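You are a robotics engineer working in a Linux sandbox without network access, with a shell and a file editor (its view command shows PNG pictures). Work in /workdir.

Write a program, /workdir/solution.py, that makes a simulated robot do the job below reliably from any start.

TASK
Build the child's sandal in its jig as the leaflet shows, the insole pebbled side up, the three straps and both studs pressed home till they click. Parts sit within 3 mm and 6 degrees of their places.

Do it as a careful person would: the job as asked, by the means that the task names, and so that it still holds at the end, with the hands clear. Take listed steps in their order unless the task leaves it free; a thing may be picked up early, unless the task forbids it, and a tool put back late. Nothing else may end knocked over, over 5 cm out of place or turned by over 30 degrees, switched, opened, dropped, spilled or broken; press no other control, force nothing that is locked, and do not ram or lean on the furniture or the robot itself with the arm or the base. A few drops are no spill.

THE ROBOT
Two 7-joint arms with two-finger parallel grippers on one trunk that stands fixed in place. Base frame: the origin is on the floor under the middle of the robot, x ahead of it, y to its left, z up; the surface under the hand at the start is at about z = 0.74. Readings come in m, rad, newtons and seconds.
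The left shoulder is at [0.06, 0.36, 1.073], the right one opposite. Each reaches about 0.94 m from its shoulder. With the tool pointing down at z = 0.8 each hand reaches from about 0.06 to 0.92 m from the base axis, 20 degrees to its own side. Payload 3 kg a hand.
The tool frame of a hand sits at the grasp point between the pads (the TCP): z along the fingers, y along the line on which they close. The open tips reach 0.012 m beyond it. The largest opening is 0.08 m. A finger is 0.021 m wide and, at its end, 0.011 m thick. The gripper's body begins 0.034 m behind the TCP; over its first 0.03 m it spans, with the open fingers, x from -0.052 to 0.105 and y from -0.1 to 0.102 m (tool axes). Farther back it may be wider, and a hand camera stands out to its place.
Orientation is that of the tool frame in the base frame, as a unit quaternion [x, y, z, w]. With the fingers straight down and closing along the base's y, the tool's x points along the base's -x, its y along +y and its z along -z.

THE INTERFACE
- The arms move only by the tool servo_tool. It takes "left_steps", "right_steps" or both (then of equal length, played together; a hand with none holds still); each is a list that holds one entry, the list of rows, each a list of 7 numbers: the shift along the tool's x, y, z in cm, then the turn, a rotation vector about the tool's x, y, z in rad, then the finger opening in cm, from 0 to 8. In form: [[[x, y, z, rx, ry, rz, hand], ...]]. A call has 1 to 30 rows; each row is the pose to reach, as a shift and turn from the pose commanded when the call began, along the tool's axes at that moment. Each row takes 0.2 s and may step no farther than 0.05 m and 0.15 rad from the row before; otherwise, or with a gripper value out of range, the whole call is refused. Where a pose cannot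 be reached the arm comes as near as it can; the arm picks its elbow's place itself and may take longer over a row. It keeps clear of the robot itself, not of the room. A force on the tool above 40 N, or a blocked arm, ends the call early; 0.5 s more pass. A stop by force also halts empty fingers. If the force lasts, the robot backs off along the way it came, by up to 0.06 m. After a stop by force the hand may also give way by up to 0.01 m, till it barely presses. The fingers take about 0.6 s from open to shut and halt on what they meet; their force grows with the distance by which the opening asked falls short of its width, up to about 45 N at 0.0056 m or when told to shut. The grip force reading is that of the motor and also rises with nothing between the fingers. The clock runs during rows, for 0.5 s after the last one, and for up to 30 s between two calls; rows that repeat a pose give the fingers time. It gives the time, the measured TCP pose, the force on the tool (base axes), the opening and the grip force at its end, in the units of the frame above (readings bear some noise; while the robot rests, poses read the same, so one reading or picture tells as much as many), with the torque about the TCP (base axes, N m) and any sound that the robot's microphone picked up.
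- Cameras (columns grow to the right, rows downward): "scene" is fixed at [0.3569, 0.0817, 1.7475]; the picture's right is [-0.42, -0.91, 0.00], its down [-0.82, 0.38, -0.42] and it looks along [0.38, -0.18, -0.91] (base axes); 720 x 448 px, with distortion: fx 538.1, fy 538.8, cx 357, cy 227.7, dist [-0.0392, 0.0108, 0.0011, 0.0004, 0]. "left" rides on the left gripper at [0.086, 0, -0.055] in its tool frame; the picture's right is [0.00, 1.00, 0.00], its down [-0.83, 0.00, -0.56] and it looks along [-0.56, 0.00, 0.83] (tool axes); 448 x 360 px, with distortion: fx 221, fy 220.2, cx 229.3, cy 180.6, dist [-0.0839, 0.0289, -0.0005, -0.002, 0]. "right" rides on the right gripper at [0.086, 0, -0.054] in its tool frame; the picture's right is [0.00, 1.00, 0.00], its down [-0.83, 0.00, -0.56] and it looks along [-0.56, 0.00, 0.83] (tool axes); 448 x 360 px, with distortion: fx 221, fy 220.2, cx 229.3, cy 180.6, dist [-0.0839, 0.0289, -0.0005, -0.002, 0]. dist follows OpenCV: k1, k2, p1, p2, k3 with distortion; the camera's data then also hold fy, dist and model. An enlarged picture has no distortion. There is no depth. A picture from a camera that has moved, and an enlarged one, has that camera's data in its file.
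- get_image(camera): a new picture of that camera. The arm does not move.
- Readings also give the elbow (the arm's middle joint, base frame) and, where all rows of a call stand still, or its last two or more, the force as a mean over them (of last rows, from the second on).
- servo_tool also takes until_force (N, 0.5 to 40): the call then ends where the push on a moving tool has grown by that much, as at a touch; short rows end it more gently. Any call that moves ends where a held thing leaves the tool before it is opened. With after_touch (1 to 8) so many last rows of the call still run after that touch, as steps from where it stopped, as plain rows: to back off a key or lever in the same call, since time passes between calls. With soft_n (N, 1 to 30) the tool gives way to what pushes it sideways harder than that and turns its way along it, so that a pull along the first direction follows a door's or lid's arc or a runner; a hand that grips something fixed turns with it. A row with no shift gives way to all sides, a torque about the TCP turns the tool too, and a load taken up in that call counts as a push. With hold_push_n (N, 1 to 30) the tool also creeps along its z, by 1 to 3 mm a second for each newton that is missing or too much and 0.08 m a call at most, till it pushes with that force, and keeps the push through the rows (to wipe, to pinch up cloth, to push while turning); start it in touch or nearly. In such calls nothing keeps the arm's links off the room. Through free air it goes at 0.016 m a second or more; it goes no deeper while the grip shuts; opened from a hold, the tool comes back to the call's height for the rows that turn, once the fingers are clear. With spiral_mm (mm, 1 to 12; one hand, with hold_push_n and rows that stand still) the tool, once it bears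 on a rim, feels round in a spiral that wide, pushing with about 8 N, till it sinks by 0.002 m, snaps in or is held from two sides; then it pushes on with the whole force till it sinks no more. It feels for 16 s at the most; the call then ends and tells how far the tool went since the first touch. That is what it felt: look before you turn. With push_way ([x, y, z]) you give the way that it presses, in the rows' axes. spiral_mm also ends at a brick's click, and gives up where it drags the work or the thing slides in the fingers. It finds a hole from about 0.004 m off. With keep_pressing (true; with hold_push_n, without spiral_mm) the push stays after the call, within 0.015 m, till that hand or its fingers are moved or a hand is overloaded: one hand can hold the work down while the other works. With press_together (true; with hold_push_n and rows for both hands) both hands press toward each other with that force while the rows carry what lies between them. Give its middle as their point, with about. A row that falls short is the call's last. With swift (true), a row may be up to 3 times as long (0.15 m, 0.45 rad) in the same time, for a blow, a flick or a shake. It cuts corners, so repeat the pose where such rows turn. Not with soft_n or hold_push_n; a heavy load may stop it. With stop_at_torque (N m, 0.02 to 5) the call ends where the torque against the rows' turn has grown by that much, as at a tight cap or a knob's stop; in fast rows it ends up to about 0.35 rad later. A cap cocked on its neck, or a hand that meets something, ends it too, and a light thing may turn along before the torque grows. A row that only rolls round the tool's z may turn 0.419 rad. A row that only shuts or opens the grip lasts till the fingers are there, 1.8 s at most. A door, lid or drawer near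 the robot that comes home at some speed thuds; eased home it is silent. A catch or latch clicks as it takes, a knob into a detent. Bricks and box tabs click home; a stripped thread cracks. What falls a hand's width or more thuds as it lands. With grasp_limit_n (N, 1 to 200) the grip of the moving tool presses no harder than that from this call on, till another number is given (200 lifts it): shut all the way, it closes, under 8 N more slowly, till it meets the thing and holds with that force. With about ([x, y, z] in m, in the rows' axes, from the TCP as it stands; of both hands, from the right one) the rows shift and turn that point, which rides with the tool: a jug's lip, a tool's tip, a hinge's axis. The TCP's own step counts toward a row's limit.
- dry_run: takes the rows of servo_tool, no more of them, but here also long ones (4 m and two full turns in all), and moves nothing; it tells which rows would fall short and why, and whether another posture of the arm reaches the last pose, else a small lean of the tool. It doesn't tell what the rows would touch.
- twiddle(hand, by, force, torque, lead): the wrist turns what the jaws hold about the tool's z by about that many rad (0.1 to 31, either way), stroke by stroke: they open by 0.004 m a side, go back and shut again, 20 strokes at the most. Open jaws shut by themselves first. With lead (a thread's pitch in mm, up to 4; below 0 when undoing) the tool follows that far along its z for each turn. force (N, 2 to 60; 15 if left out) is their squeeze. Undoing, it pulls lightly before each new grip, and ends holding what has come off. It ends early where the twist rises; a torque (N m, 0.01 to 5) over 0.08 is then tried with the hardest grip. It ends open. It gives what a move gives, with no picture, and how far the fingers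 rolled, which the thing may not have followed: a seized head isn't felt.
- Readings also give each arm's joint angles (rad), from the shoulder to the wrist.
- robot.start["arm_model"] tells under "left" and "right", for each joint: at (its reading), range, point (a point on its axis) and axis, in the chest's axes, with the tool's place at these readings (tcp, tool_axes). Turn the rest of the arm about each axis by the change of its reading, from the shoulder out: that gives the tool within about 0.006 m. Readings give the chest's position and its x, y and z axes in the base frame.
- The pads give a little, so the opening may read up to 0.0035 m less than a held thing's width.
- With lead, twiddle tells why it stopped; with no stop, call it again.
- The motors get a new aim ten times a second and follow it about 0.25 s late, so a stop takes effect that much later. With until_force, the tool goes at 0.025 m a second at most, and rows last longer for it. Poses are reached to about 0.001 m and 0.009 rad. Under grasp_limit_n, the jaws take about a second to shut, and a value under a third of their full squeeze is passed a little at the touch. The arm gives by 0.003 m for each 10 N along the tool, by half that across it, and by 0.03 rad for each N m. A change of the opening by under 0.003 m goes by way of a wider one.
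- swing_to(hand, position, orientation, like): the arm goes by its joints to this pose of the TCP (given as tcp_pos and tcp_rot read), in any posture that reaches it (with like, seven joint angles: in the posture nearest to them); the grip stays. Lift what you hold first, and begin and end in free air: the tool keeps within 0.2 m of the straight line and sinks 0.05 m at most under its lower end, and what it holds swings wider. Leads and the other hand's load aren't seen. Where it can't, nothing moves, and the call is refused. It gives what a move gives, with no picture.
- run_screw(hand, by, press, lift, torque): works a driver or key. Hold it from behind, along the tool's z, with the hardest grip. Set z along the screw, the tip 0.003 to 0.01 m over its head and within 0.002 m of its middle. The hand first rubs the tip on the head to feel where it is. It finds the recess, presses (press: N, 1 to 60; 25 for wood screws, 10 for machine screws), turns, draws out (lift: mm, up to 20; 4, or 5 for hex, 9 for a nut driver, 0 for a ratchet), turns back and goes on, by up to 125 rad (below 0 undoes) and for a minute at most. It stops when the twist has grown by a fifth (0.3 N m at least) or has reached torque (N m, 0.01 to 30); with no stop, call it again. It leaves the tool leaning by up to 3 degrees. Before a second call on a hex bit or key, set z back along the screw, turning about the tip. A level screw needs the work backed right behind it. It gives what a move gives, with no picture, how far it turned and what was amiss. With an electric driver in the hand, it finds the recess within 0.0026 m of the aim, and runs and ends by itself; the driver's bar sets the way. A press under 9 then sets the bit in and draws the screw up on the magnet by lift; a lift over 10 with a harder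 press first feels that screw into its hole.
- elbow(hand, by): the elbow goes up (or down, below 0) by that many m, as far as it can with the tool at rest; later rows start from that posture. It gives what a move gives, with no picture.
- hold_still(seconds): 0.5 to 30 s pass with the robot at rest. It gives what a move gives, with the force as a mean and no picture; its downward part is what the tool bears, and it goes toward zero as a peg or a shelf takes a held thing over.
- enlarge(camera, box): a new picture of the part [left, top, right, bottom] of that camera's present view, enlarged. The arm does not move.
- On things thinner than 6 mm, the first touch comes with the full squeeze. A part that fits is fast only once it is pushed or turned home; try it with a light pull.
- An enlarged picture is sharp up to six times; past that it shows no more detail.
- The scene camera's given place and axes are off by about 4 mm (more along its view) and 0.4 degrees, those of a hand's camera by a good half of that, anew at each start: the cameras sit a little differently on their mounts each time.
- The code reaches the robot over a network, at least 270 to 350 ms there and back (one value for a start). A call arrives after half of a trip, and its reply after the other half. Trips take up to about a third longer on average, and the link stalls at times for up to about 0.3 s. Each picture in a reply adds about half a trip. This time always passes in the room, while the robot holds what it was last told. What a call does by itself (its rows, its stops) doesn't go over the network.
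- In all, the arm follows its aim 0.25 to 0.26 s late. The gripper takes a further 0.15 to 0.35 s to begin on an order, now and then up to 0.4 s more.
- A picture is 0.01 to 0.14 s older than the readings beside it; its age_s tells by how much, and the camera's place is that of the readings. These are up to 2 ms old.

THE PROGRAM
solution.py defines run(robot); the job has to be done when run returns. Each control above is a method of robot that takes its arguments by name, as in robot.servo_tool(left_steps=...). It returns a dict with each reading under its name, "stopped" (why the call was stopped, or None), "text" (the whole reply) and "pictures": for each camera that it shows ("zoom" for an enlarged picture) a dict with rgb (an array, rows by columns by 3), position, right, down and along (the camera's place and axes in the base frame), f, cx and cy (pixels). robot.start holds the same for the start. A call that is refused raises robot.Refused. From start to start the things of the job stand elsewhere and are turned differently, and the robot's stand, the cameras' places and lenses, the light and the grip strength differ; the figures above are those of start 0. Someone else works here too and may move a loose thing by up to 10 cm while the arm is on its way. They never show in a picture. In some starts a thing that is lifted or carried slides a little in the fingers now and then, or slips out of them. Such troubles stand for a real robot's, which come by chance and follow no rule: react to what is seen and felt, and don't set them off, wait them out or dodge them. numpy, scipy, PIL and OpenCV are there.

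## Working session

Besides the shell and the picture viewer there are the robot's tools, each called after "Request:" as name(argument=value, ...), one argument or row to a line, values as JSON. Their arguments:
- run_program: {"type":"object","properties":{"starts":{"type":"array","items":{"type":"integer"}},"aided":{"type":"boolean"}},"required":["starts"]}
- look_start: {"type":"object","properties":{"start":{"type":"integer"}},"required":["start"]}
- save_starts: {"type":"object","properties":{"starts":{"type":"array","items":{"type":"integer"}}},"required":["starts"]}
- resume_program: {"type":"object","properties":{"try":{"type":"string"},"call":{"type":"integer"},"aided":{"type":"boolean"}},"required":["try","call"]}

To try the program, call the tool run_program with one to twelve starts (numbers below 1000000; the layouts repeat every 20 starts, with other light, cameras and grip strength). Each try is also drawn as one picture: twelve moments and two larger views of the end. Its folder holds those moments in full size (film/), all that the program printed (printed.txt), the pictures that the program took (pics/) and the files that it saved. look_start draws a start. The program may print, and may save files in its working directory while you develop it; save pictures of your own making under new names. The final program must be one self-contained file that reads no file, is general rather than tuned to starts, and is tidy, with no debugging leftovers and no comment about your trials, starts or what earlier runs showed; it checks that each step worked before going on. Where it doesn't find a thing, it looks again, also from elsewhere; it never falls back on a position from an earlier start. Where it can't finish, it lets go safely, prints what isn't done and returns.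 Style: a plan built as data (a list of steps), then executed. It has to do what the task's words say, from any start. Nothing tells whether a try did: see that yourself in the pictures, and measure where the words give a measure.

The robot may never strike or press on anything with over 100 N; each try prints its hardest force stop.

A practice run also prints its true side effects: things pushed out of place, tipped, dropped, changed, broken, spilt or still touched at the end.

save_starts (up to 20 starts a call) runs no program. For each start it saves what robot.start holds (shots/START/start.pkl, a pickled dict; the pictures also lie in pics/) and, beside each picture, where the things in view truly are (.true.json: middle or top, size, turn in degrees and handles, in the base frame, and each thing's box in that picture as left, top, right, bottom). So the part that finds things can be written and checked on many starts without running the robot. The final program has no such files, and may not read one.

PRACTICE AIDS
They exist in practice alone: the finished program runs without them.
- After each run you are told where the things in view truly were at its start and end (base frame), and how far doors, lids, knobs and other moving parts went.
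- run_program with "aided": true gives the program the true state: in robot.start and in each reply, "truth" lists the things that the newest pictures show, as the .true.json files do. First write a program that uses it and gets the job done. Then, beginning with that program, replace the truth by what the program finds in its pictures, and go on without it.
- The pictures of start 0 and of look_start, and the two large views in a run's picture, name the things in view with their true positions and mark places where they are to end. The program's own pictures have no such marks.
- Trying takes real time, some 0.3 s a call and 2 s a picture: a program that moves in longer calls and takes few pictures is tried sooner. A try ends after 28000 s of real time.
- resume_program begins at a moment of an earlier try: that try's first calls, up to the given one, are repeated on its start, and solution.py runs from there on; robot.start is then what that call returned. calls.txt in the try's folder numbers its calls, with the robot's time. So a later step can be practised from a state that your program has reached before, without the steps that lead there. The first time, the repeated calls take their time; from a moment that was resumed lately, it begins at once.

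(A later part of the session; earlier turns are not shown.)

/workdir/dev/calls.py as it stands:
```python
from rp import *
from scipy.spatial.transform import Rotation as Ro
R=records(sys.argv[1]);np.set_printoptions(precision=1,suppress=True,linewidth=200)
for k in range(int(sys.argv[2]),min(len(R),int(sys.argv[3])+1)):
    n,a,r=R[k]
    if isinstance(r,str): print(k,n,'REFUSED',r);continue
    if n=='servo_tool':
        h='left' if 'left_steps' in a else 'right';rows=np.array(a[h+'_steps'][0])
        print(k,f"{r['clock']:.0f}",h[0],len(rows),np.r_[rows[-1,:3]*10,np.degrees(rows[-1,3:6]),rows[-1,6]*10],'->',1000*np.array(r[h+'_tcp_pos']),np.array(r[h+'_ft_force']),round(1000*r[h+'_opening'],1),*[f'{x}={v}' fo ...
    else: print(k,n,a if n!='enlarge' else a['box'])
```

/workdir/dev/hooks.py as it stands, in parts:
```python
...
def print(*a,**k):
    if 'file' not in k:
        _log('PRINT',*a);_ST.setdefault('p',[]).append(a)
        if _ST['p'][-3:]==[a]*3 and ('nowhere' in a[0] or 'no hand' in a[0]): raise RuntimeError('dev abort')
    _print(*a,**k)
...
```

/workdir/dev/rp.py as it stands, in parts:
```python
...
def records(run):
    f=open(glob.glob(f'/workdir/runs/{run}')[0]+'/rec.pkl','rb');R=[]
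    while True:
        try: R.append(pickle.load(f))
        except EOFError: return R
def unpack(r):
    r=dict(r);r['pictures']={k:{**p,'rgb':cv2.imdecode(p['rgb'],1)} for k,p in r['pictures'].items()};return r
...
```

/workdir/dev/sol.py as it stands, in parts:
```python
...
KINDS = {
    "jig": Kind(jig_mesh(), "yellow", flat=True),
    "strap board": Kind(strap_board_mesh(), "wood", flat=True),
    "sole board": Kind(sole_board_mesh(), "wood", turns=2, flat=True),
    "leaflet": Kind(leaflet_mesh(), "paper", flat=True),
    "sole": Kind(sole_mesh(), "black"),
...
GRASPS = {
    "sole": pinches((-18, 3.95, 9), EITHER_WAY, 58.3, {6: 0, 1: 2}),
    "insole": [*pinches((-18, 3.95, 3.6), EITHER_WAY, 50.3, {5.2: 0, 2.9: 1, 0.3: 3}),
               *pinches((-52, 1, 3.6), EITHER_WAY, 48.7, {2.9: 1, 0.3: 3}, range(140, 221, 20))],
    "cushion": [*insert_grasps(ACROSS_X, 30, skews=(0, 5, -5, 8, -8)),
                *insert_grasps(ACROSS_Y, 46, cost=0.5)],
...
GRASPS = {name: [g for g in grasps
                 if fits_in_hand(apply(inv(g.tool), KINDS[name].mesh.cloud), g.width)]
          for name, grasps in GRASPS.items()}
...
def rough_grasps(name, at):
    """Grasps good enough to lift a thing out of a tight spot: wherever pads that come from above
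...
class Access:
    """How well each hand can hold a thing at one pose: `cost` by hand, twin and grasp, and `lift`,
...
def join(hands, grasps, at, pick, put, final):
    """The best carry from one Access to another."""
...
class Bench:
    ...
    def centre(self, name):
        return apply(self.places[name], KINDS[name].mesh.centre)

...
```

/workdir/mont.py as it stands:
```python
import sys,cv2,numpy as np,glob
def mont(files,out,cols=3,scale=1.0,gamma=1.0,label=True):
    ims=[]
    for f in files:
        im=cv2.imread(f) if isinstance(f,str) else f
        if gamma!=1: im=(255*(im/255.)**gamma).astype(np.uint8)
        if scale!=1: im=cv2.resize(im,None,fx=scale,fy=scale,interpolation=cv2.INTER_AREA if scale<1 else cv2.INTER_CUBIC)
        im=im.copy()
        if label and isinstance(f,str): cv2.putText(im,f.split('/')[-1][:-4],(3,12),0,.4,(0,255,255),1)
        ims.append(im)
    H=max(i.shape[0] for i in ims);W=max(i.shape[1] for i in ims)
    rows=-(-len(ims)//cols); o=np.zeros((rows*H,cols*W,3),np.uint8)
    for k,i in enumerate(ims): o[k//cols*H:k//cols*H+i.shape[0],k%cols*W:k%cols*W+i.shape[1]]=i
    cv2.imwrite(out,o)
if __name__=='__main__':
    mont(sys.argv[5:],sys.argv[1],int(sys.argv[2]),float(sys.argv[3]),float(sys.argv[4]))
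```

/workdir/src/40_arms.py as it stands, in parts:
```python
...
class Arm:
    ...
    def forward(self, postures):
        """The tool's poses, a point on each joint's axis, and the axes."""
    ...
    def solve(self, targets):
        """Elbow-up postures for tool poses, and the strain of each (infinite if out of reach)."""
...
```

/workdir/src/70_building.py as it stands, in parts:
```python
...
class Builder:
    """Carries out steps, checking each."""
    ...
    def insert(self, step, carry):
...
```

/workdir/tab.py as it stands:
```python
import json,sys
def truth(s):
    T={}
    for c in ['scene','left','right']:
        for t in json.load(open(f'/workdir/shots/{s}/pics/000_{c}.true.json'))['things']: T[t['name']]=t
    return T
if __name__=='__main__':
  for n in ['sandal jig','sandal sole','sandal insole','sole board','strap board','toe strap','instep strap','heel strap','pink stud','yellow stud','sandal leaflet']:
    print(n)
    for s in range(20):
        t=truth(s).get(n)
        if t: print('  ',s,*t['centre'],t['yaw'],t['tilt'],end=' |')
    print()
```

```bash
cd /workdir; for s in 90 83 85 88; do echo == $s; grep -E "MODES|pull|SKIP|PRINT|offset (toe|instep|heel|pink|yellow)|SOUND" runs/040_start$s/dev.txt | cut -c1-140; done
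```

```text
== 90
[53 92s] MODES {'toe strap': 'loose', 'instep strap': 'mute', 'heel strap': 'loose', 'pink stud': 'mute', 'yellow stud': 'loose'}
[279 483s] SKIP push toe strap 6.51
[289 502s] offset toe strap [0.9,0.5] [-0.1,0.,0.9] base (665.0,114.1,763.0) y-0.1 t0.0
[293 511s] SKIP press toe strap
[297 519s] offset toe strap [0.6,0.3] [-0.3,0.1,0.5] base (665.0,114.1,763.0) y-0.2 t0.0
[301 528s] SKIP press toe strap
[305 537s] offset toe strap [0.5,0.2] [-0.3,0.,0.5] base (665.0,114.1,763.0) y-0.2 t0.0
[318 564s] pull toe strap 0.24 [0.5,-0.1,-0.5]
[333 584s] SOUND heard: snap
[344 602s] offset toe strap [0.1,0.2] [-0.1,-0.1,-0.8] base (664.2,114.8,763.0) y-0.1 t0.0
[370 647s] SOUND heard: snap
[389 677s] offset instep strap [0.5,0.] [-0.,0.2,0.5] base (664.0,114.0,763.0) y-0.1 t0.0
[414 726s] offset instep strap [0.2,0.6] [0.2,-0.1,-0.6] base (663.7,114.0,763.0) y-0.2 t0.0
[437 767s] offset instep strap [0.2,0.6] [0.2,0.1,-0.3] base (663.6,114.3,763.0) y-0.2 t0.0
[450 793s] pull instep strap 1.84 [1.3,0.6,-1.1]
[461 810s] offset instep strap [0.1,0.2] [0.1,0.1,-0.6] base (663.9,114.4,763.0) y-0.1 t0.0
[484 851s] SKIP push heel strap 4.03
[492 864s] offset heel strap [0.4,0.7] [-0.4,-0.2,0.1] base (663.9,114.4,763.0) y-0.1 t0.0
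[496 871s] SKIP press heel strap
[500 878s] offset heel strap [0.5,0.5] [-0.3,0.,0.4] base (663.9,114.4,763.0) y-0.1 t0.0
[504 884s] SKIP press heel strap
[508 892s] offset heel strap [0.5,0.6] [-0.2,-0.1,0.5] base (663.9,114.4,763.0) y-0.1 t0.0
[521 917s] pull heel strap 0.26 [0.2,-0.5,0.3]
[536 936s] SOUND heard: snap
[545 950s] offset heel strap [0.8,0.8] [-0.5,-0.6,-0.9] base (663.9,114.4,763.0) y-0.1 t0.0
[568 999s] SOUND heard: snap
[589 1037s] offset pink stud [0.9,0.] [0.,-0.3,0.8] base (717.8,114.5,784.7) y-0.0 t0.0
[614 1083s] offset pink stud [0.7,0.7] [0.1,-0.,0.6] base (718.1,114.1,784.7) y0.2 t0.0
[638 1128s] offset pink stud [0.7,0.6] [0.1,0.1,0.7] base (718.4,114.0,784.7) y0.2 t0.0
[651 1155s] pull pink stud 2.06 [0.2,0.6,-1.7]
[662 1171s] offset pink stud [0.7,0.7] [-0.1,-0.3,0.6] base (718.5,114.1,784.7) y0.3 t0.0
[686 1217s] SKIP push yellow stud 2.17
[695 1231s] offset yellow stud [2.,0.6] [-0.1,-0.4,2.] base (677.9,117.3,792.6) y0.3 t0.0
[699 1238s] SKIP press yellow stud
[703 1244s] offset yellow stud [2.4,0.2] [-0.1,-0.1,2.4] base (678.0,117.4,792.6) y0.4 t0.0
[707 1253s] SKIP press yellow stud
[711 1259s] offset yellow stud [1.9,0.8] [-0.,-0.4,1.8] base (678.0,117.3,792.6) y0.5 t0.0
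[724 1284s] pull yellow stud 0.09 [-0.3,1.1,-0.8]
[735 1301s] SOUND heard: snap
[747 1318s] offset yellow stud [0.7,0.5] [0.,0.2,0.7] base (677.9,117.0,792.6) y0.5 t0.0
[755 1332s] PRINT The sandal is built.
== 83
[53 93s] MODES {'toe strap': 'mute', 'instep strap': 'loose', 'heel strap': 'mute', 'pink stud': 'loose', 'yellow stud': 'mute'}
[301 538s] SOUND heard: snap
[320 569s] offset toe strap [0.2,0.5] [-0.2,-0.,-0.8] base (614.1,13.7,763.0) y-0.4 t0.0
[344 616s] offset toe strap [0.2,0.4] [-0.1,0.1,-0.5] base (614.5,13.4,763.0) y-0.4 t0.0
[368 664s] offset toe strap [0.1,0.3] [0.,0.1,-0.8] base (614.8,13.4,763.0) y-0.3 t0.0
[381 693s] pull toe strap 1.62 [0.7,-0.9,-2.3]
[392 712s] offset toe strap [0.3,0.3] [-0.2,0.2,-1.] base (614.6,13.5,763.0) y-0.3 t0.0
[418 760s] SKIP push instep strap 4.82
[427 774s] offset instep strap [0.7,0.2] [0.,-0.,0.7] base (614.9,14.1,763.0) y-0.4 t0.0
[431 782s] SKIP press instep strap
[435 788s] offset instep strap [0.3,0.3] [0.2,0.1,0.2] base (614.9,14.2,763.0) y-0.4 t0.0
[439 796s] SKIP press instep strap
[443 802s] offset instep strap [0.7,0.5] [-0.,-0.,0.7] base (614.9,14.4,763.0) y-0.5 t0.0
[457 832s] pull instep strap 0.24 [-0.2,-0.3,0.]
[472 852s] SOUND heard: snap
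[484 870s] offset instep strap [0.,0.4] [-0.,-0.,-0.5] base (614.8,14.0,763.0) y-0.4 t0.0
[511 920s] SOUND heard: snap
[529 949s] offset heel strap [0.4,0.8] [-0.4,0.,-0.8] base (614.6,14.2,763.0) y-0.4 t0.0
[552 998s] offset heel strap [0.2,0.2] [0.,-0.2,-0.4] base (614.6,14.5,763.0) y0.0 t0.0
[573 1041s] offset heel strap [0.4,0.8] [-0.2,-0.4,-0.7] base (614.6,14.5,763.0) y0.0 t0.0
[586 1066s] pull heel strap 2.06 [0.6,-0.5,-1.9]
[597 1082s] offset heel strap [0.4,0.5] [0.1,-0.3,-0.8] base (614.4,14.4,763.0) y0.3 t0.0
[619 1122s] SKIP push pink stud 3.35
[628 1137s] offset pink stud [1.8,0.7] [-0.3,0.2,1.8] base (668.7,13.5,784.7) y0.0 t0.0
[632 1143s] SKIP press pink stud
[636 1150s] offset pink stud [1.8,0.6] [-0.4,-0.4,1.7] base (668.7,13.9,784.7) y-0.1 t0.0
[640 1156s] SKIP press pink stud
[644 1162s] offset pink stud [2.3,0.6] [-0.1,-0.6,2.2] base (668.8,14.3,784.7) y-0.1 t0.0
[658 1191s] pull pink stud 0.14 [0.3,-0.3,0.]
[671 1212s] SOUND heard: snap
[682 1228s] offset pink stud [0.7,0.5] [0.1,-0.5,0.5] base (669.1,14.1,784.7) y-0.1 t0.0
[696 1256s] PRINT yellow stud: the right hand was stopped (stopped (right hand): the held thing left the tool; the commanded pose is now the
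[724 1308s] SOUND heard: snap
[741 1334s] offset yellow stud [1.1,0.7] [-0.1,0.,1.1] base (628.9,16.8,792.6) y-0.6 t0.0
[768 1384s] offset yellow stud [0.8,0.5] [0.,0.3,0.8] base (629.2,16.0,792.6) y-0.7 t0.0
[791 1429s] offset yellow stud [0.7,0.6] [0.,0.3,0.7] base (629.4,15.6,792.6) y-0.7 t0.0
[799 1444s] offset yellow stud [0.8,0.6] [0.,0.3,0.8] base (629.4,15.8,792.6) y-1.0 t0.0
[812 1468s] pull yellow stud 1.95 [1.2,-1.,-2.6]
[823 1485s] offset yellow stud [0.8,0.6] [0.1,0.3,0.7] base (629.6,15.4,792.6) y-0.6 t0.0
[831 1498s] PRINT The sandal is built.
== 85
[53 88s] MODES {'toe strap': 'loose', 'instep strap': 'mute', 'heel strap': 'loose', 'pink stud': 'mute', 'yellow stud': 'loose'}
[347 634s] SKIP push toe strap 6.71
[356 648s] offset toe strap [0.9,0.5] [-0.1,0.4,0.8] base (614.9,114.5,763.0) y0.1 t0.0
[360 657s] SKIP press toe strap
[364 663s] offset toe strap [0.9,0.5] [-0.1,0.4,0.8] base (615.1,114.7,763.0) y0.1 t0.0
[368 672s] SKIP press toe strap
[372 678s] offset toe strap [0.7,0.5] [0.2,0.4,0.5] base (615.0,114.6,763.0) y0.1 t0.0
[386 708s] pull toe strap 0.16 [-1.1,1.,-0.8]
[399 725s] SOUND heard: snap
[409 744s] offset toe strap [0.1,0.1] [-0.1,0.1,-0.5] base (614.7,114.1,763.0) y0.1 t0.0
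[435 792s] SOUND heard: snap
[455 823s] offset instep strap [0.2,0.4] [0.,0.2,-0.7] base (613.9,113.8,763.0) y0.1 t0.0
[479 870s] offset instep strap [0.1,0.2] [0.1,-0.1,-0.6] base (613.7,113.9,763.0) y0.0 t0.0
[501 910s] offset instep strap [0.2,0.2] [0.2,-0.2,-0.6] base (614.1,113.5,763.0) y0.0 t0.0
[514 935s] pull instep strap 1.86 [0.4,-0.3,-1.8]
[525 952s] offset instep strap [0.1,0.3] [-0.,-0.1,-0.5] base (614.0,113.1,763.0) y0.0 t0.0
[548 994s] SKIP push heel strap 4.67
[556 1007s] offset heel strap [0.6,0.7] [0.1,0.4,0.5] base (614.0,113.1,763.0) y0.0 t0.0
[560 1015s] SKIP press heel strap
[564 1024s] offset heel strap [0.6,0.6] [-0.3,0.3,0.5] base (614.1,113.3,763.0) y-0.0 t0.0
[568 1033s] SKIP press heel strap
[572 1042s] offset heel strap [0.6,0.4] [-0.2,0.2,0.5] base (614.1,113.3,763.0) y0.0 t0.0
[585 1069s] pull heel strap 0.10 [0.,-0.1,-0.1]
[600 1088s] SOUND heard: snap
[611 1105s] offset heel strap [0.3,0.4] [-0.3,0.1,-0.8] base (614.1,113.3,763.0) y0.0 t0.0
[634 1143s] SOUND heard: snap
[649 1166s] offset pink stud [0.4,0.5] [0.2,-0.2,0.3] base (668.1,113.4,784.7) y0.3 t0.0
[672 1207s] offset pink stud [0.9,0.4] [-0.,-0.4,0.8] base (668.5,113.4,784.7) y0.2 t0.0
[698 1251s] offset pink stud [0.8,0.4] [0.1,-0.5,0.6] base (668.7,113.6,784.7) y0.2 t0.0
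[711 1278s] pull pink stud 1.76 [-1.2,0.7,-1.4]
[722 1295s] offset pink stud [0.7,0.4] [-0.,-0.1,0.7] base (669.2,113.0,784.7) y0.1 t0.0
[744 1333s] SKIP push yellow stud 2.34
[753 1348s] offset yellow stud [2.,0.3] [0.,0.1,2.] base (628.4,115.4,792.6) y-0.3 t0.0
[757 1355s] SKIP press yellow stud
[761 1362s] offset yellow stud [1.9,0.3] [-0.,0.4,1.8] base (628.5,115.0,792.6) y-0.2 t0.0
[765 1369s] SKIP press yellow stud
[769 1377s] offset yellow stud [2.,0.4] [-0.,0.2,2.] base (628.6,115.5,792.6) y-0.2 t0.0
[785 1409s] pull yellow stud -0.10 [0.8,0.4,-0.1]
[796 1426s] SOUND heard: snap
[809 1445s] offset yellow stud [0.6,0.7] [0.1,-0.2,0.5] base (628.7,116.1,792.6) y-0.1 t0.0
[817 1458s] PRINT The sandal is built.
== 88
[52 91s] MODES {'toe strap': 'loose', 'instep strap': 'mute', 'heel strap': 'loose', 'pink stud': 'mute', 'yellow stud': 'loose'}
[270 484s] SKIP push toe strap 4.97
[279 500s] offset toe strap [0.7,0.3] [0.2,0.2,0.7] base (564.9,-35.4,763.0) y-0.0 t0.0
[283 510s] SKIP press toe strap
[287 517s] offset toe strap [1.,0.1] [0.,-0.1,1.] base (565.0,-35.3,763.0) y-0.1 t0.0
[291 526s] SKIP press toe strap
[295 533s] offset toe strap [0.2,0.2] [0.1,0.,0.2] base (565.0,-35.5,763.0) y-0.0 t0.0
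[309 565s] pull toe strap 0.03 [0.6,-0.2,-0.3]
[324 584s] SOUND heard: snap
[336 604s] offset toe strap [0.2,0.2] [-0.1,-0.1,-1.2] base (565.1,-34.6,763.0) y-0.1 t0.0
[363 652s] SOUND heard: snap
[377 674s] offset instep strap [0.,0.2] [0.,0.,-0.6] base (564.3,-35.2,763.0) y0.0 t0.0
[401 721s] offset instep strap [0.3,0.2] [0.2,-0.1,-0.7] base (564.4,-34.4,763.0) y-0.0 t0.0
[424 763s] offset instep strap [0.2,0.1] [0.2,-0.1,-0.6] base (564.2,-34.4,763.0) y-0.1 t0.0
[437 790s] pull instep strap 1.77 [-0.1,0.,-1.9]
[448 809s] offset instep strap [0.1,0.1] [-0.1,0.1,-1.4] base (564.3,-35.1,763.0) y-0.1 t0.0
[471 863s] PRINT heel strap: no hand can take the heel strap to its place; looking again.
[491 908s] PRINT heel strap: no hand can take the heel strap to its place; looking again.
[509 949s] PRINT heel strap: no hand can take the heel strap to its place; looking again.
```

```bash
cd /workdir; grep -n "heel strap" runs/040_start88/dev.txt | cut -c1-200; tail -32 runs/040_start88/dev.txt | cut -c1-200; grep "heel strap" runs/036_start88/dev.txt | cut -c1-200
```

```text
10:[52 91s] sight heel strap [('(878.4,-306.6,750.4) y144.6 t45.2', 0.81)] 4.31
15:[52 91s] MODES {'toe strap': 'loose', 'instep strap': 'mute', 'heel strap': 'loose', 'pink stud': 'mute', 'yellow stud': 'loose'}
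204:[453 820s] measure heel strap False (878.4,-306.6,750.4) y144.6 t45.2 [0.49, 0.01] 2.27
205:[461 838s] measure heel strap False (878.4,-306.6,750.4) y144.6 t45.2 [0.0, 0.0] 2.53
206:[467 852s] sight heel strap [('(954.8,-313.8,750.4) y157.6 t45.6', 0.83)] 3.36
207:[471 863s] measure heel strap True (954.1,-314.0,751.4) y157.7 t45.5 [0.85, 0.84] 1.14
208:[471 863s] PRINT heel strap: no hand can take the heel strap to its place; looking again.
211:[485 894s] measure heel strap True (954.2,-314.3,752.1) y157.2 t45.6 [0.78, 0.77] 1.12
213:[491 908s] PRINT heel strap: no hand can take the heel strap to its place; looking again.
216:[503 934s] measure heel strap True (953.9,-314.1,752.1) y157.5 t45.6 [0.85, 0.79] 1.14
218:[509 949s] PRINT heel strap: no hand can take the heel strap to its place; looking again.
[481 884s] measure yellow stud True (472.9,-417.9,747.9) y24.8 t0.1 [0.88, 0.9] 0.59
[485 894s] measure heel strap True (954.2,-314.3,752.1) y157.2 t45.6 [0.78, 0.77] 1.12
[491 908s] measure sole True (564.4,-36.1,762.9) y-0.1 t0.6 [0.67, 0.67] 0.76
[491 908s] PRINT heel strap: no hand can take the heel strap to its place; looking again.
[495 917s] measure pink stud True (634.9,-398.8,747.7) y-48.5 t0.4 [0.88, 0.84] 0.57
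[499 924s] measure yellow stud True (472.7,-418.1,747.9) y24.7 t0.3 [0.86, 0.92] 0.55
[503 934s] measure heel strap True (953.9,-314.1,752.1) y157.5 t45.6 [0.85, 0.79] 1.14
[509 949s] measure sole True (564.7,-35.9,762.4) y-0.0 t0.4 [0.71, 0.69] 0.76
[509 949s] PRINT heel strap: no hand can take the heel strap to its place; looking again.
[509 949s] in run
    try: _run(_Rec(robot,save))
         ~~~~^^^^^^^^^^^^^^^^^^
  File "solution.py", line 2175, in run
    builder.carry_out(step)
    ~~~~~~~~~~~~~~~~~^^^^^^
  File "solution.py", line 2137, in carry_out
    return actions[type(step)](step)
           ~~~~~~~~~~~~~~~~~~~^^^^^^
  File "solution.py", line 2274, in _xfit
    return _fit0(s,step,**k)
  File "solution.py", line 2224, in new
    t=_tm.process_time();r=old(*a,**k)
                           ~~~^^^^^^^^
  File "solution.py", line 2109, in fit
    print(f"{step.part}: {trouble}; looking again.")
    ~~~~~^^^^^^^^^^^^^^^^^^^^^^^^^^^^^^^^^^^^^^^^^^^
  File "solution.py", line 2255, in print
    if _ST['p'][-3:]==[a]*3 and ('nowhere' in a[0] or 'no hand' in a[0]): raise RuntimeError('dev abort')
                                                                          ^^^^^^^^^^^^^^^^^^^^^^^^^^^^^^^
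RuntimeError: dev abort

[509 949s] END real 760.36 cpu 77.37
[52 92s] sight heel strap [('(878.2,-306.7,750.2) y144.7 t45.5', 0.82)] 4.62
[340 644s] measure heel strap True (876.9,-306.3,751.4) y144.8 t45.2 [0.85, 0.87] 1.04
[430 804s] measure heel strap True (876.8,-306.1,751.2) y144.8 t45.1 [0.85, 0.87] 1.03
[430 804s] plan heel strap right stage (553.5,-455.0,751.8) y180.0 t45.0 gap4.0 slack0.0 w3.8 tilt 5/5 1.93
[440 830s] picked heel strap 4.20
[457 859s] measure heel strap True (553.7,-455.5,751.5) y179.7 t45.0 [0.82, 0.83] 1.09
[461 870s] plan heel strap right final w65.8 tilt 25/20 0.09
[468 889s] picked heel strap 65.30
[492 930s] measure heel strap True (486.1,-34.0,791.0) y0.3 t0.9 [0.58, 0.66] 3.97
[492 930s] offset heel strap [0.2,1.] [-0.2,-0.,-0.3] base (565.4,-35.5,763.0) y-0.1 t0.0
[492 930s] DONE heel strap
[568 1064s] check heel strap [0.8218079412783827, 0.859422302534464] (np.float64(0.8703564190374141), np.float64(0.8094872833102171))
```

View /workdir/runs/040_start88/film.png

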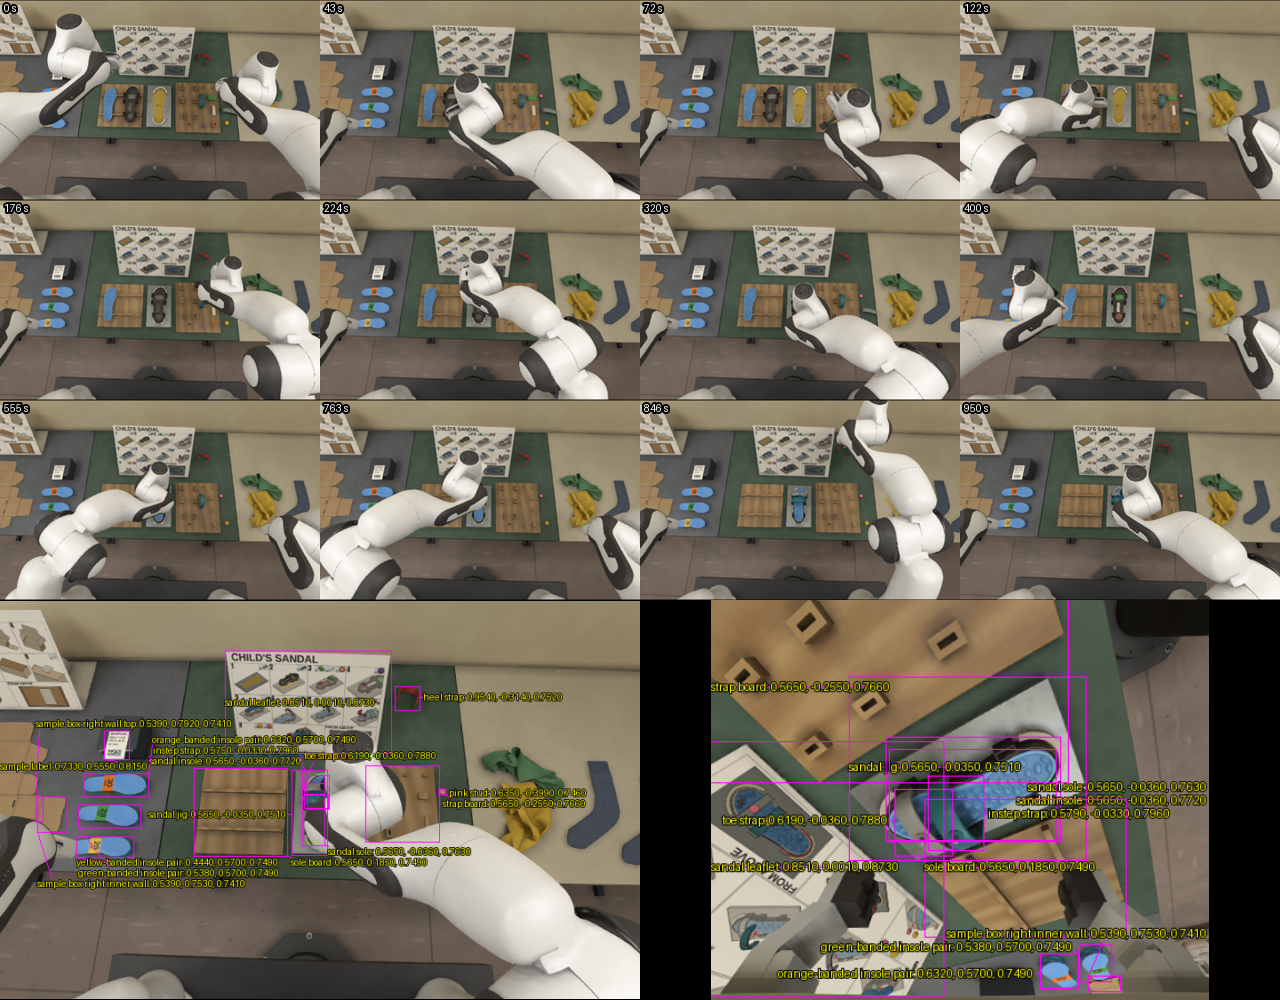

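```bash
cd /workdir/dev; python3 calls.py 040_start88 448 472 | cut -c1-200; ls ../runs/040_start88; cat r71.py | head -40; grep -n "def clutter_mesh" -A22 ../src/20_shapes.py; grep -n "def leaflet" -A16 ../src/20_shapes.py
```

```text
448 enlarge [150, 112, 307, 238]
449 swing_to {'hand': 'left', 'position': [0.38, 0.55, 1.0], 'orientation': [0.0, 1.0, 0.0, 6.123233995736766e-17], 'like': [-0.5450032013514977, -0.44409668851719564, 0.010007467484802118, 2.72191398
450 swing_to {'hand': 'right', 'position': [0.8467530363412985, -0.32501311788573706, 0.8866262817382813], 'orientation': [-0.2588190451025207, 0.9659258262890682, 1.584809575715882e-17, 5.91458985689
451 enlarge [150, 111, 307, 237]
452 swing_to {'hand': 'right', 'position': [0.8433423493596367, -0.3675184908544919, 0.8569609793900603], 'orientation': [-0.4999999999999999, 0.8660254037844386, 3.0616169978683824e-17, 5.30287619362
453 enlarge [147, 152, 309, 283]
454 824 r 3 [  0.    0.  -65.6  -0.    0.    0.   80. ] -> [ 842.1 -367.1  922.6] [ 1.  -0.6  0.1] 79.3 
455 swing_to {'hand': 'right', 'position': [0.8528591702147038, -0.26261649512247437, 1.0887216010217995], 'orientation': [0.49240387650610384, 0.8528685319524433, -0.08682408883346517, 0.150383733180
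456 832 r 14 [22.5  0.  61.7  0.   0.   0.  80. ] -> [ 852.6 -262.3 1023.7] [ 0.2 -0.3  0.5] 79.3 until_force=10 
457 enlarge [161, 12, 296, 120]
458 834 r 2 [-13.5   0.  -37.1   0.   -0.    0.   80. ] -> [ 851.7 -261.9 1063.6] [ 0.1 -0.2 -0.2] 79.3 
459 swing_to {'hand': 'right', 'position': [0.8955050471475187, -0.2768147029394341, 0.9428792569818969], 'orientation': [0.825943107367797, 0.47685847537411336, 0.26041886143601056, -0.15035289975213
460 838 r 8 [-22.6   0.   32.3  -0.    0.   -0.   80. ] -> [ 895.8 -276.6  903.6] [0.4 0.5 0.2] 79.3 until_force=10 
461 enlarge [153, 189, 304, 310]
462 843 r 3 [ 29.9   0.  -42.7  -0.    0.   -0.   80. ] -> [ 895.5 -276.5  955.9] [ 0.9 -0.1  0.1] 79.3 
463 swing_to {'hand': 'right', 'position': [0.800679871019445, -0.30671928048488617, 0.9992569650853691], 'orientation': [0.0, 1.0, 0.0, 6.123233995736766e-17], 'like': [0.0714382172683573, 0.73873457
464 849 r 11 [ 0.   0.  52.2  0.   0.   0.  80. ] -> [ 800.8 -306.7  947.1] [ 0.5 -0.1 -0.5] 79.3 until_force=10 
465 enlarge [27, 12, 431, 337]
466 swing_to {'hand': 'right', 'position': [0.8395958832923922, -0.3739704773305211, 0.9470977338934752], 'orientation': [-0.4999999999999999, 0.8660254037844386, 3.0616169978683824e-17, 5.30287619362
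467 enlarge [26, 13, 429, 338]
468 swing_to {'hand': 'right', 'position': [0.9107289503647269, -0.3392976175505559, 0.8949521157811691], 'orientation': [-0.25488700224417876, 0.9512512425641977, 0.044943455527547777, 0.167731259496
469 enlarge [146, 66, 312, 199]
470 swing_to {'hand': 'right', 'position': [0.951195347108842, -0.31372250373490396, 0.9834707796455086], 'orientation': [0.9537169507482269, -5.839832055131951e-17, 0.300705799504273, 1.8412919742397
471 enlarge [174, 163, 284, 251]
472 867 r 2 [ 20.4   0.  -29.1   0.   -0.    0.   80. ] -> [ 951.3 -313.6 1018.4] [-0.3  0.2  0.3] 79.3 
calls.txt
dev.txt
film
film.png
meas.pkl
pics
printed.txt
rec.pkl
solution.py
state120.pkl
state149.pkl
state177.pkl
state208.pkl
state246.pkl
state336.pkl
state448.pkl
state90.pkl
from load import *
from rp import *
import json
V,cams=views('030_start71')
st=pickle.load(open(sorted(glob.glob('/workdir/runs/030_start71/state*.pkl'),key=lambda s:int(s.split('state')[-1][:-4]))[-1],'rb'))
def view(n,h):
    p=json.load(open(f'/workdir/runs/029_start71/pics/{n:03d}_zoom.json'));p['rgb']=cv2.imread(f'/workdir/runs/029_start71/pics/{n:03d}_zoom.png')[...,::-1].copy()
    return View(cams[h],p,camera_pose(p)@inv(cams[h].stated_mount),80)
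P=st['places'];np.set_printoptions(precision=1,suppress=True)
for h in HANDS:
  for pair in ((287,290),(328,331),(370,372),(493,495)):
    vs=[view(n,h) for n in pair]
    oth=[(KINDS[k].mesh,a) for k,a in P.items() if k!='insole' and (pair[0]>400 or 'st' not in k)]
    for name in ('insole','sole'):
        oth=[(KINDS[k].mesh,a) for k,a in P.items() if k!=name and (pair[0]>400 or 'st' not in k)]
        f=refine(KINDS[name],P[name],vs,oth)
        print(h,pair,name,f.pose[:3,3],np.degrees(rotvec(f.pose)),np.round(f.grade,2))
216:def clutter_mesh():
217-    """Stands for whatever lies on the tables on either side, as seen from the jig."""
218-    return Mesh([prism(oblong(700, 400) + (0, y), 0, 45 - PLATE) for y in (-710, 710)])
219-
220-
221-def finger_mesh(opening):
222-    levels = ((9, 0, 14.3, 12), (9, 0, 14.3, -6), (9, 7, 15, -6.1), (11, 16, 25.5, -23),
223-              (11, 11, 25.5, -34))
224-    return Mesh([stack([(oblong(2 * w, b - a) + (0, side * (opening + a + b) / 2), z)
225-                        for w, a, b, z in levels]) for side in (1, -1)])
226-
227-
228-@dataclass
229-class Kind:
230-    """What a thing looks like. `turns` is its symmetry about its z: 1, 2, or 0 if round.
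231-    `flips` says it is the same upside down; `flat` that it only ever lies flat. `rim` is a second
232-    look by which to find it."""
233-    mesh: Mesh
234-    colour: str
235-    turns: int = 1
236-    flips: bool = False
237-    flat: bool = False
238-    rim: "Kind" = None
211:def leaflet_mesh():
212-    return Mesh([stack([(oblong(193 - 190 * t, 420) + (96.5 + 39 * t, 0), 265 * t)
213-                        for t in np.linspace(0, 1, 25)])])
214-
215-
216-def clutter_mesh():
217-    """Stands for whatever lies on the tables on either side, as seen from the jig."""
218-    return Mesh([prism(oblong(700, 400) + (0, y), 0, 45 - PLATE) for y in (-710, 710)])
219-
220-
221-def finger_mesh(opening):
222-    levels = ((9, 0, 14.3, 12), (9, 0, 14.3, -6), (9, 7, 15, -6.1), (11, 16, 25.5, -23),
223-              (11, 11, 25.5, -34))
224-    return Mesh([stack([(oblong(2 * w, b - a) + (0, side * (opening + a + b) / 2), z)
225-                        for w, a, b, z in levels]) for side in (1, -1)])
226-
227-
```

```bash
cd /workdir/dev; export OMP_NUM_THREADS=1 OPENBLAS_NUM_THREADS=1; cat load.py; python3 - <<'E'
import sys;sys.path.insert(0,'/workdir')
from mont import mont
import cv2
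ims=[cv2.imread(f'/workdir/runs/040_start88/pics/{n:03d}_zoom.png') for n in (451,453,465,467,469,471)]
mont(ims,'/workdir/pics/a.png',3,0.9)
E
cat > r88.py <<'E'
from load import *
from rp import *
np.set_printoptions(precision=2,suppress=True,linewidth=180)
run='040_start88'
R=records(run);st=unpack(R[0][2])
class Rb: start=st
B=Builder(Rb);b=B.bench
M=[];f=open(f'/workdir/runs/{run}/meas.pkl','rb')
while True:
    try: M.append(pickle.load(f))
    except EOFError: break
b.places=dict(M[-1][2]);B.done={'sole','cushion','shank','ring','core','insole','toe strap','instep strap'}
name='heel strap';at=b.places[name];kind=KINDS[name]
print(b.places['leaflet'][:3,3],b.centre(name))
relief=b.relief(name)
if __name__=='__main__':
  for label,grasps in (('std',GRASPS[name]),('rough',rough_grasps(name,at))):
    for gap in (4,1.2):
        A=Access(b.hands,relief,grasps,at[None],gap)
        print(label,gap,len(grasps),'clear',A.clear.sum(),'ok',np.isfinite(A.cost).sum())
        T=A.tools[A.clear];arm=b.hands[1].arm
        q,s=arm.solve(T);tools,pts,_=arm.forward(q);e=np.linalg.norm((tools-T)[:,:3,3],axis=1)
        for k in np.argsort(e)[:5]: print(round(e[k],1),T[k,:3,2],q[k],pts[k,5,2],s[k])
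E
python3 r88.py
```

```text
import glob,sys,pickle,time,types
sys.path.insert(0,'/workdir')
from mont import mont
from tab import truth
src=''.join(open(f).read() for f in sorted(glob.glob('/workdir/src/*.py')))
open('/workdir/dev/sol.py','w').write(src)
from sol import *
Builder.note=lambda s,*a:None
NAMES={'jig':'sandal jig','sole':'sandal sole','insole':'sandal insole','cushion':'ball cushion','ring':'heel ring','core':'heel core'}
def toolof(s,h): return pose(1000*np.array(s[h+'_tcp_pos']),Rotation.from_quat(s[h+'_tcp_rot']).as_matrix())
def startviews(s):
    d=pickle.load(open(f'/workdir/shots/{s}/start.pkl','rb'));cams={};vs=[]
    for h in HANDS:
        cams[h]=Camera(d['pictures'][h],toolof(d,h),80);vs.append(View(cams[h],d['pictures'][h],toolof(d,h),80))
    return d,cams,vs
def draw(v,items,sc=1,gamma=.8):
    im=cv2.resize((255*(v.rgb[:,:,::-1]/255.)**gamma).astype(np.uint8),None,fx=sc,fy=sc,interpolation=cv2.INTER_CUBIC)
    for mesh,at in items:
        p=mesh.contours(apply(inv(at),v.eye),max(.3,3*abs(pixel_size(v,apply(at,mesh.centre)))/sc))[0]
        for u in (v.project(apply(at,p))+.5)*sc-.5:
            if np.abs(u).max()<5000: cv2.circle(im,tuple(np.round(u*8).astype(int).tolist()),5,(0,255,0),-1,cv2.LINE_AA,3)
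    return im
def desc(name,at):
    m=KINDS[name].mesh;return f'{np.round(apply(at,m.centre),1)} yaw {np.degrees(np.arctan2(at[1,0],at[0,0])):.1f} tilt {angle(at[:3,2],Z):.1f}'
[754.95   2.62 740.  ] [ 953.95 -314.07  752.09]
std 4 304 clear 54 ok 0
254.7 [ 0.23 -0.1  -0.97] [ 0.04  1.58 -0.02  0.68 -0.1   1.11  0.47] 808.413122456327 inf
254.8 [ 0.23 -0.1  -0.97] [ 0.04  1.58 -0.01  0.68 -0.11  1.11 -2.68] 808.3839498044597 inf
284.3 [ 0.23 -0.1  -0.97] [ 0.08  1.58 -0.02  0.68 -0.1   1.18  0.49] 808.4311339085159 inf
284.3 [ 0.23 -0.1  -0.97] [ 0.08  1.58 -0.02  0.68 -0.11  1.18 -2.65] 808.3976771873628 inf
304.4 [ 0.07 -0.03 -1.  ] [ 0.03  1.58 -0.01  0.68 -0.03  1.4  -2.72] 808.368103689236 inf
std 1.2 304 clear 60 ok 0
254.7 [ 0.23 -0.1  -0.97] [ 0.04  1.58 -0.02  0.68 -0.1   1.11  0.47] 808.413122456327 inf
254.8 [ 0.23 -0.1  -0.97] [ 0.04  1.58 -0.01  0.68 -0.11  1.11 -2.68] 808.3839498044597 inf
274.8 [ 0.23 -0.1  -0.97] [ 0.08  1.58 -0.02  0.68 -0.11  1.17 -2.65] 808.4041109046867 inf
274.8 [ 0.23 -0.1  -0.97] [ 0.08  1.58 -0.02  0.68 -0.1   1.17  0.5 ] 808.435941162033 inf
284.3 [ 0.23 -0.1  -0.97] [ 0.08  1.58 -0.02  0.68 -0.1   1.18  0.49] 808.4311339085159 inf
rough 4 2312 clear 680 ok 0
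29.9 [ 0.72  0.14 -0.68] [-0.    1.53  0.16  0.68  0.14  0.18 -3.26] 845.259630729531 inf
75.5 [ 0.68  0.26 -0.68] [ 0.05  1.53  0.02  0.68  0.69  0.33 -3.78] 838.1896434840479 inf
86.2 [ 0.68  0.26 -0.68] [ 0.05  1.54  0.03  0.68  0.67  0.34 -3.77] 830.4713389650778 inf
126.3 [ 0.52  0.17 -0.84] [ 0.02  1.54  0.07  0.68  0.18  0.58 -3.17] 832.9480157739632 inf
126.5 [ 0.52  0.17 -0.84] [ 0.03  1.54  0.02  0.68  0.24  0.58 -0.04] 832.911461873957 inf
rough 1.2 2312 clear 775 ok 0
0.0 [ 0.72  0.14 -0.68] [-0.01  1.52  0.17  0.69  0.11  0.14 -3.25] 849.6183757136446 inf
29.9 [ 0.72  0.14 -0.68] [-0.    1.53  0.16  0.68  0.14  0.18 -3.26] 845.259630729531 inf
45.8 [ 0.72  0.14 -0.68] [ 0.    1.54  0.15  0.68  0.14  0.19 -3.26] 835.1376799200943 inf
56.5 [ 0.52  0.17 -0.84] [ 0.02  1.49  0.07  0.68  0.2   0.52 -3.18] 868.8695372919746 inf
57.9 [ 0.52  0.17 -0.84] [ 0.04  1.49  0.02  0.68  0.27  0.52 -0.06] 868.3594034274004 inf[ WARN:0@0.006] global loadsave.cpp:275 findDecoder imread_('/workdir/runs/040_start88/pics/451_zoom.png'): can't open/read file: check file path/integrity
[ WARN:0@0.006] global loadsave.cpp:275 findDecoder imread_('/workdir/runs/040_start88/pics/453_zoom.png'): can't open/read file: check file path/integrity
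[ WARN:0@0.006] global loadsave.cpp:275 findDecoder imread_('/workdir/runs/040_start88/pics/465_zoom.png'): can't open/read file: check file path/integrity
[ WARN:0@0.006] global loadsave.cpp:275 findDecoder imread_('/workdir/runs/040_start88/pics/467_zoom.png'): can't open/read file: check file path/integrity
[ WARN:0@0.013] global loadsave.cpp:275 findDecoder imread_('/workdir/runs/040_start88/pics/471_zoom.png'): can't open/read file: check file path/integrity
Traceback (most recent call last):
  File "<stdin>", line 5, in <module>
  File "/workdir/mont.py", line 7, in mont
    if scale!=1: im=cv2.resize(im,None,fx=scale,fy=scale,interpolation=cv2.INTER_AREA if scale<1 else cv2.INTER_CUBIC)
                    ~~~~~~~~~~^^^^^^^^^^^^^^^^^^^^^^^^^^^^^^^^^^^^^^^^^^^^^^^^^^^^^^^^^^^^^^^^^^^^^^^^^^^^^^^^^^^^^^^^
cv2.error: OpenCV(4.12.0) /io/opencv/modules/imgproc/src/resize.cpp:4208: error: (-215:Assertion failed) !ssize.empty() in function 'resize'
```

View /workdir/pics/a.png

```text
The path /workdir/pics/a.png does not exist. Please provide a valid path.
```

```bash
cd /workdir/dev; export OMP_NUM_THREADS=1 OPENBLAS_NUM_THREADS=1; python3 - <<'E'
from rp import *
from mont import mont
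R=records('040_start88')
ims=[unpack(R[n][2])['pictures']['zoom']['rgb'][...,::-1].copy() for n in (451,453,465,467,469,471)]
mont(ims,'/workdir/pics/a.png',3,0.9)
for n in (450,452,454,455): print(n,R[n][2]['right_tcp_pos'],R[n][2]['right_ft_force'],R[n][2]['stopped'])
print(R[0][2]['arm_model']['right'])
E
cd /workdir; python3 - <<'E'
import glob,json,numpy as np
sys=None
for d in sorted(glob.glob('shots/*'),key=lambda s:int(s.split('/')[-1]))[:20]:
    seen={}
    for f in glob.glob(d+'/pics/*.true.json')+glob.glob(d+'/*.true.json'):
        t=json.load(open(f));t=t if isinstance(t,list) else t.get('things',t)
        for o in t:
            if isinstance(o,dict) and any(k in o['name'] for k in ('strap','stud')) and 'board' not in o['name']:
                p=o.get('middle') or o.get('top');seen[o['name']]=p
    print(d,[(n.split()[0],round(float(np.linalg.norm(np.array(p)-(0.06,-0.36 if p[1]<0 else .36,1.073))),3)) for n,p in seen.items() if np.linalg.norm(np.array(p)-(0.06,-0.36 if p[1]<0 else .36,1.073))>.82])
E
```

```text
450 [0.8474, -0.3248, 0.8865] [0.7, -1.1, -1.0] None
452 [0.843, -0.3667, 0.8577] [-0.3, 1.6, 0.2] None
454 [0.8421, -0.3671, 0.9226] [1.0, -0.6, 0.1] None
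455 [0.8523, -0.2625, 1.0882] [1.2, -1.1, -0.8] None
{'at': [-0.04171, -0.00314, -0.00087, 2.31762, 0.0, 0.82729, -0.04311], 'range': [[-2.86234, 2.86234], [-1.72788, 1.72788], [-2.86234, 2.86234], [0.10472, 3.03687], [-2.86234, 2.86234], [-0.57596, 3.12414], [-3.64774, 2.07694]], 'point': [[0.06, -0.36, 0.0], [0.06, -0.36, 0.0], [0.059, -0.36, 0.316], [0.1414, -0.3635, 0.3163], [0.4796, -0.3779, 0.117], [0.4796, -0.3779, 0.117], [0.5675, -0.3816, 0.01]], 'axis': [[0.0, 0.0, 1.0], [0.0417, 0.9991, 0.0], [-0.0032, 0.0001, 1.0], [0.0426, 0.9991, 0.0], [0.7353, -0.0313, -0.677], [0.0426, 0.9991, 0.0], [-0.0001, 0.0, -1.0]], 'slides': [False, False, False, False, False, False, False], 'tcp': [0.5675, -0.3816, -0.09], 'tool_axes': [[-1.0, -0.0005, 0.0001], [-0.0005, 1.0, 0.0], [-0.0001, 0.0, -1.0]]}Traceback (most recent call last):
  File "<stdin>", line 10, in <module>
TypeError: 'NoneType' object is not subscriptable
```

View /workdir/pics/a.png

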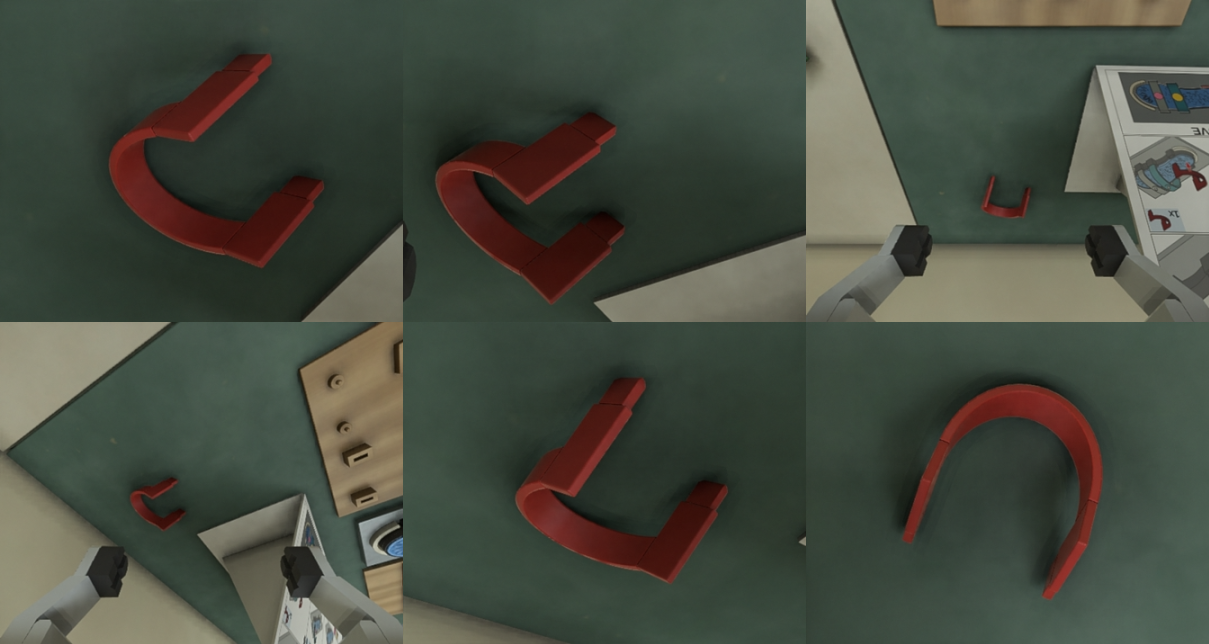

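```bash
cd /workdir; python3 - <<'E'
import glob,re,numpy as np
sh=lambda p:np.linalg.norm(np.array(p)-(60,-360 if p[1]<0 else 360,1073))
n=0;far={}
for d in sorted(glob.glob('runs/*_start*')):
    try: L=open(d+'/dev.txt').read().split('\n')
    except: continue
    first={};picked=set();ev=[];full=any('DONE yellow' in l for l in L) and any('] boards' in l for l in L)
    for l in L:
        m=re.search(r"\] sight (\w+(?: strap| stud)?) \[\('\(([-\d.]+),([-\d.]+),([-\d.]+)\).*?', ([\d.]+)\)",l)
        if m and m[1] not in first and float(m[5])>.5: first[m[1]]=np.array(list(map(float,m.groups()[1:4])))
        m=re.search(r"\] picked (\w+(?: strap| stud)?)",l)
        if m: picked.add(m[1])
        m=re.search(r"\] measure (\w+(?: strap| stud)?) True \(([-\d.]+),([-\d.]+),([-\d.]+)\)",l)
        if m and m[1] in first and m[1] not in picked:
            p=np.array(list(map(float,m.groups()[1:4])))
            if np.linalg.norm(p-first[m[1]])>12: ev.append(f'{m[1]} {first[m[1]][:2].round()}->{p[:2].round()} d{np.linalg.norm(p-first[m[1]]):.0f} reach {sh(first[m[1]]):.0f}->{sh(p):.0f}');first[m[1]]=p
    n+=full
    if ev: print(d[5:],'; '.join(ev))
    if full and not ev: far[int(d.split('start')[1])%20]=[(k.split()[0],int(sh(p))) for k,p in first.items() if sh(p)>830]
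print(n,'full runs');print(sorted(far.items()))
E
```

```text
017_start17 yellow stud [ 880. -339.]->[ 814. -378.] d76 reach 883->822
017_start5 heel strap [ 583. -255.]->[ 512. -270.] d73 reach 621->561
023_start16 instep strap [742. -54.]->[720. -22.] d42 reach 803->805; insole [715. 358.]->[712. 372.] d15 reach 725->723; insole [712. 372.]->[718. 358.] d15 reach 723->728
023_start4 heel strap [ 580. -132.]->[ 548. -158.] d45 reach 640->614
024_start15 heel strap [ 874. -293.]->[ 876. -368.] d76 reach 877->872
026_start23 toe strap [500. 106.]->[ 614. -375.] d495 reach 588->636
027_start30 pink stud [ 636. -276.]->[ 683. -296.] d51 reach 667->706
028_start47 pink stud [683. -34.]->[665. -66.] d37 reach 772->744
028_start49 pink stud [ 635. -459.]->[ 569. -467.] d67 reach 668->614
036_start102 sole [703. 180.]->[715. 182.] d13 reach 734->744
036_start87 pink stud [683. -33.]->[748. -48.] d67 reach 773->820
040_start88 heel strap [ 878. -307.]->[ 954. -314.] d76 reach 881->951
58 full runs
[(0, [('jig', 848), ('instep', 878), ('pink', 938)]), (1, [('yellow', 885)]), (2, []), (3, [('instep', 902)]), (4, [('toe', 917)]), (5, [('instep', 855), ('yellow', 858), ('toe', 877)]), (6, []), (7, [('yellow', 875)]), (8, [('heel', 881)]), (9, []), (10, [('instep', 859), ('yellow', 884), ('toe', 873)]), (11, [('pink', 866), ('toe', 858)]), (12, []), (13, [('toe', 882)]), (14, []), (15, [('toe', 860), ('heel', 877)]), (18, [('toe', 876), ('pink', 856)]), (19, [])]
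```

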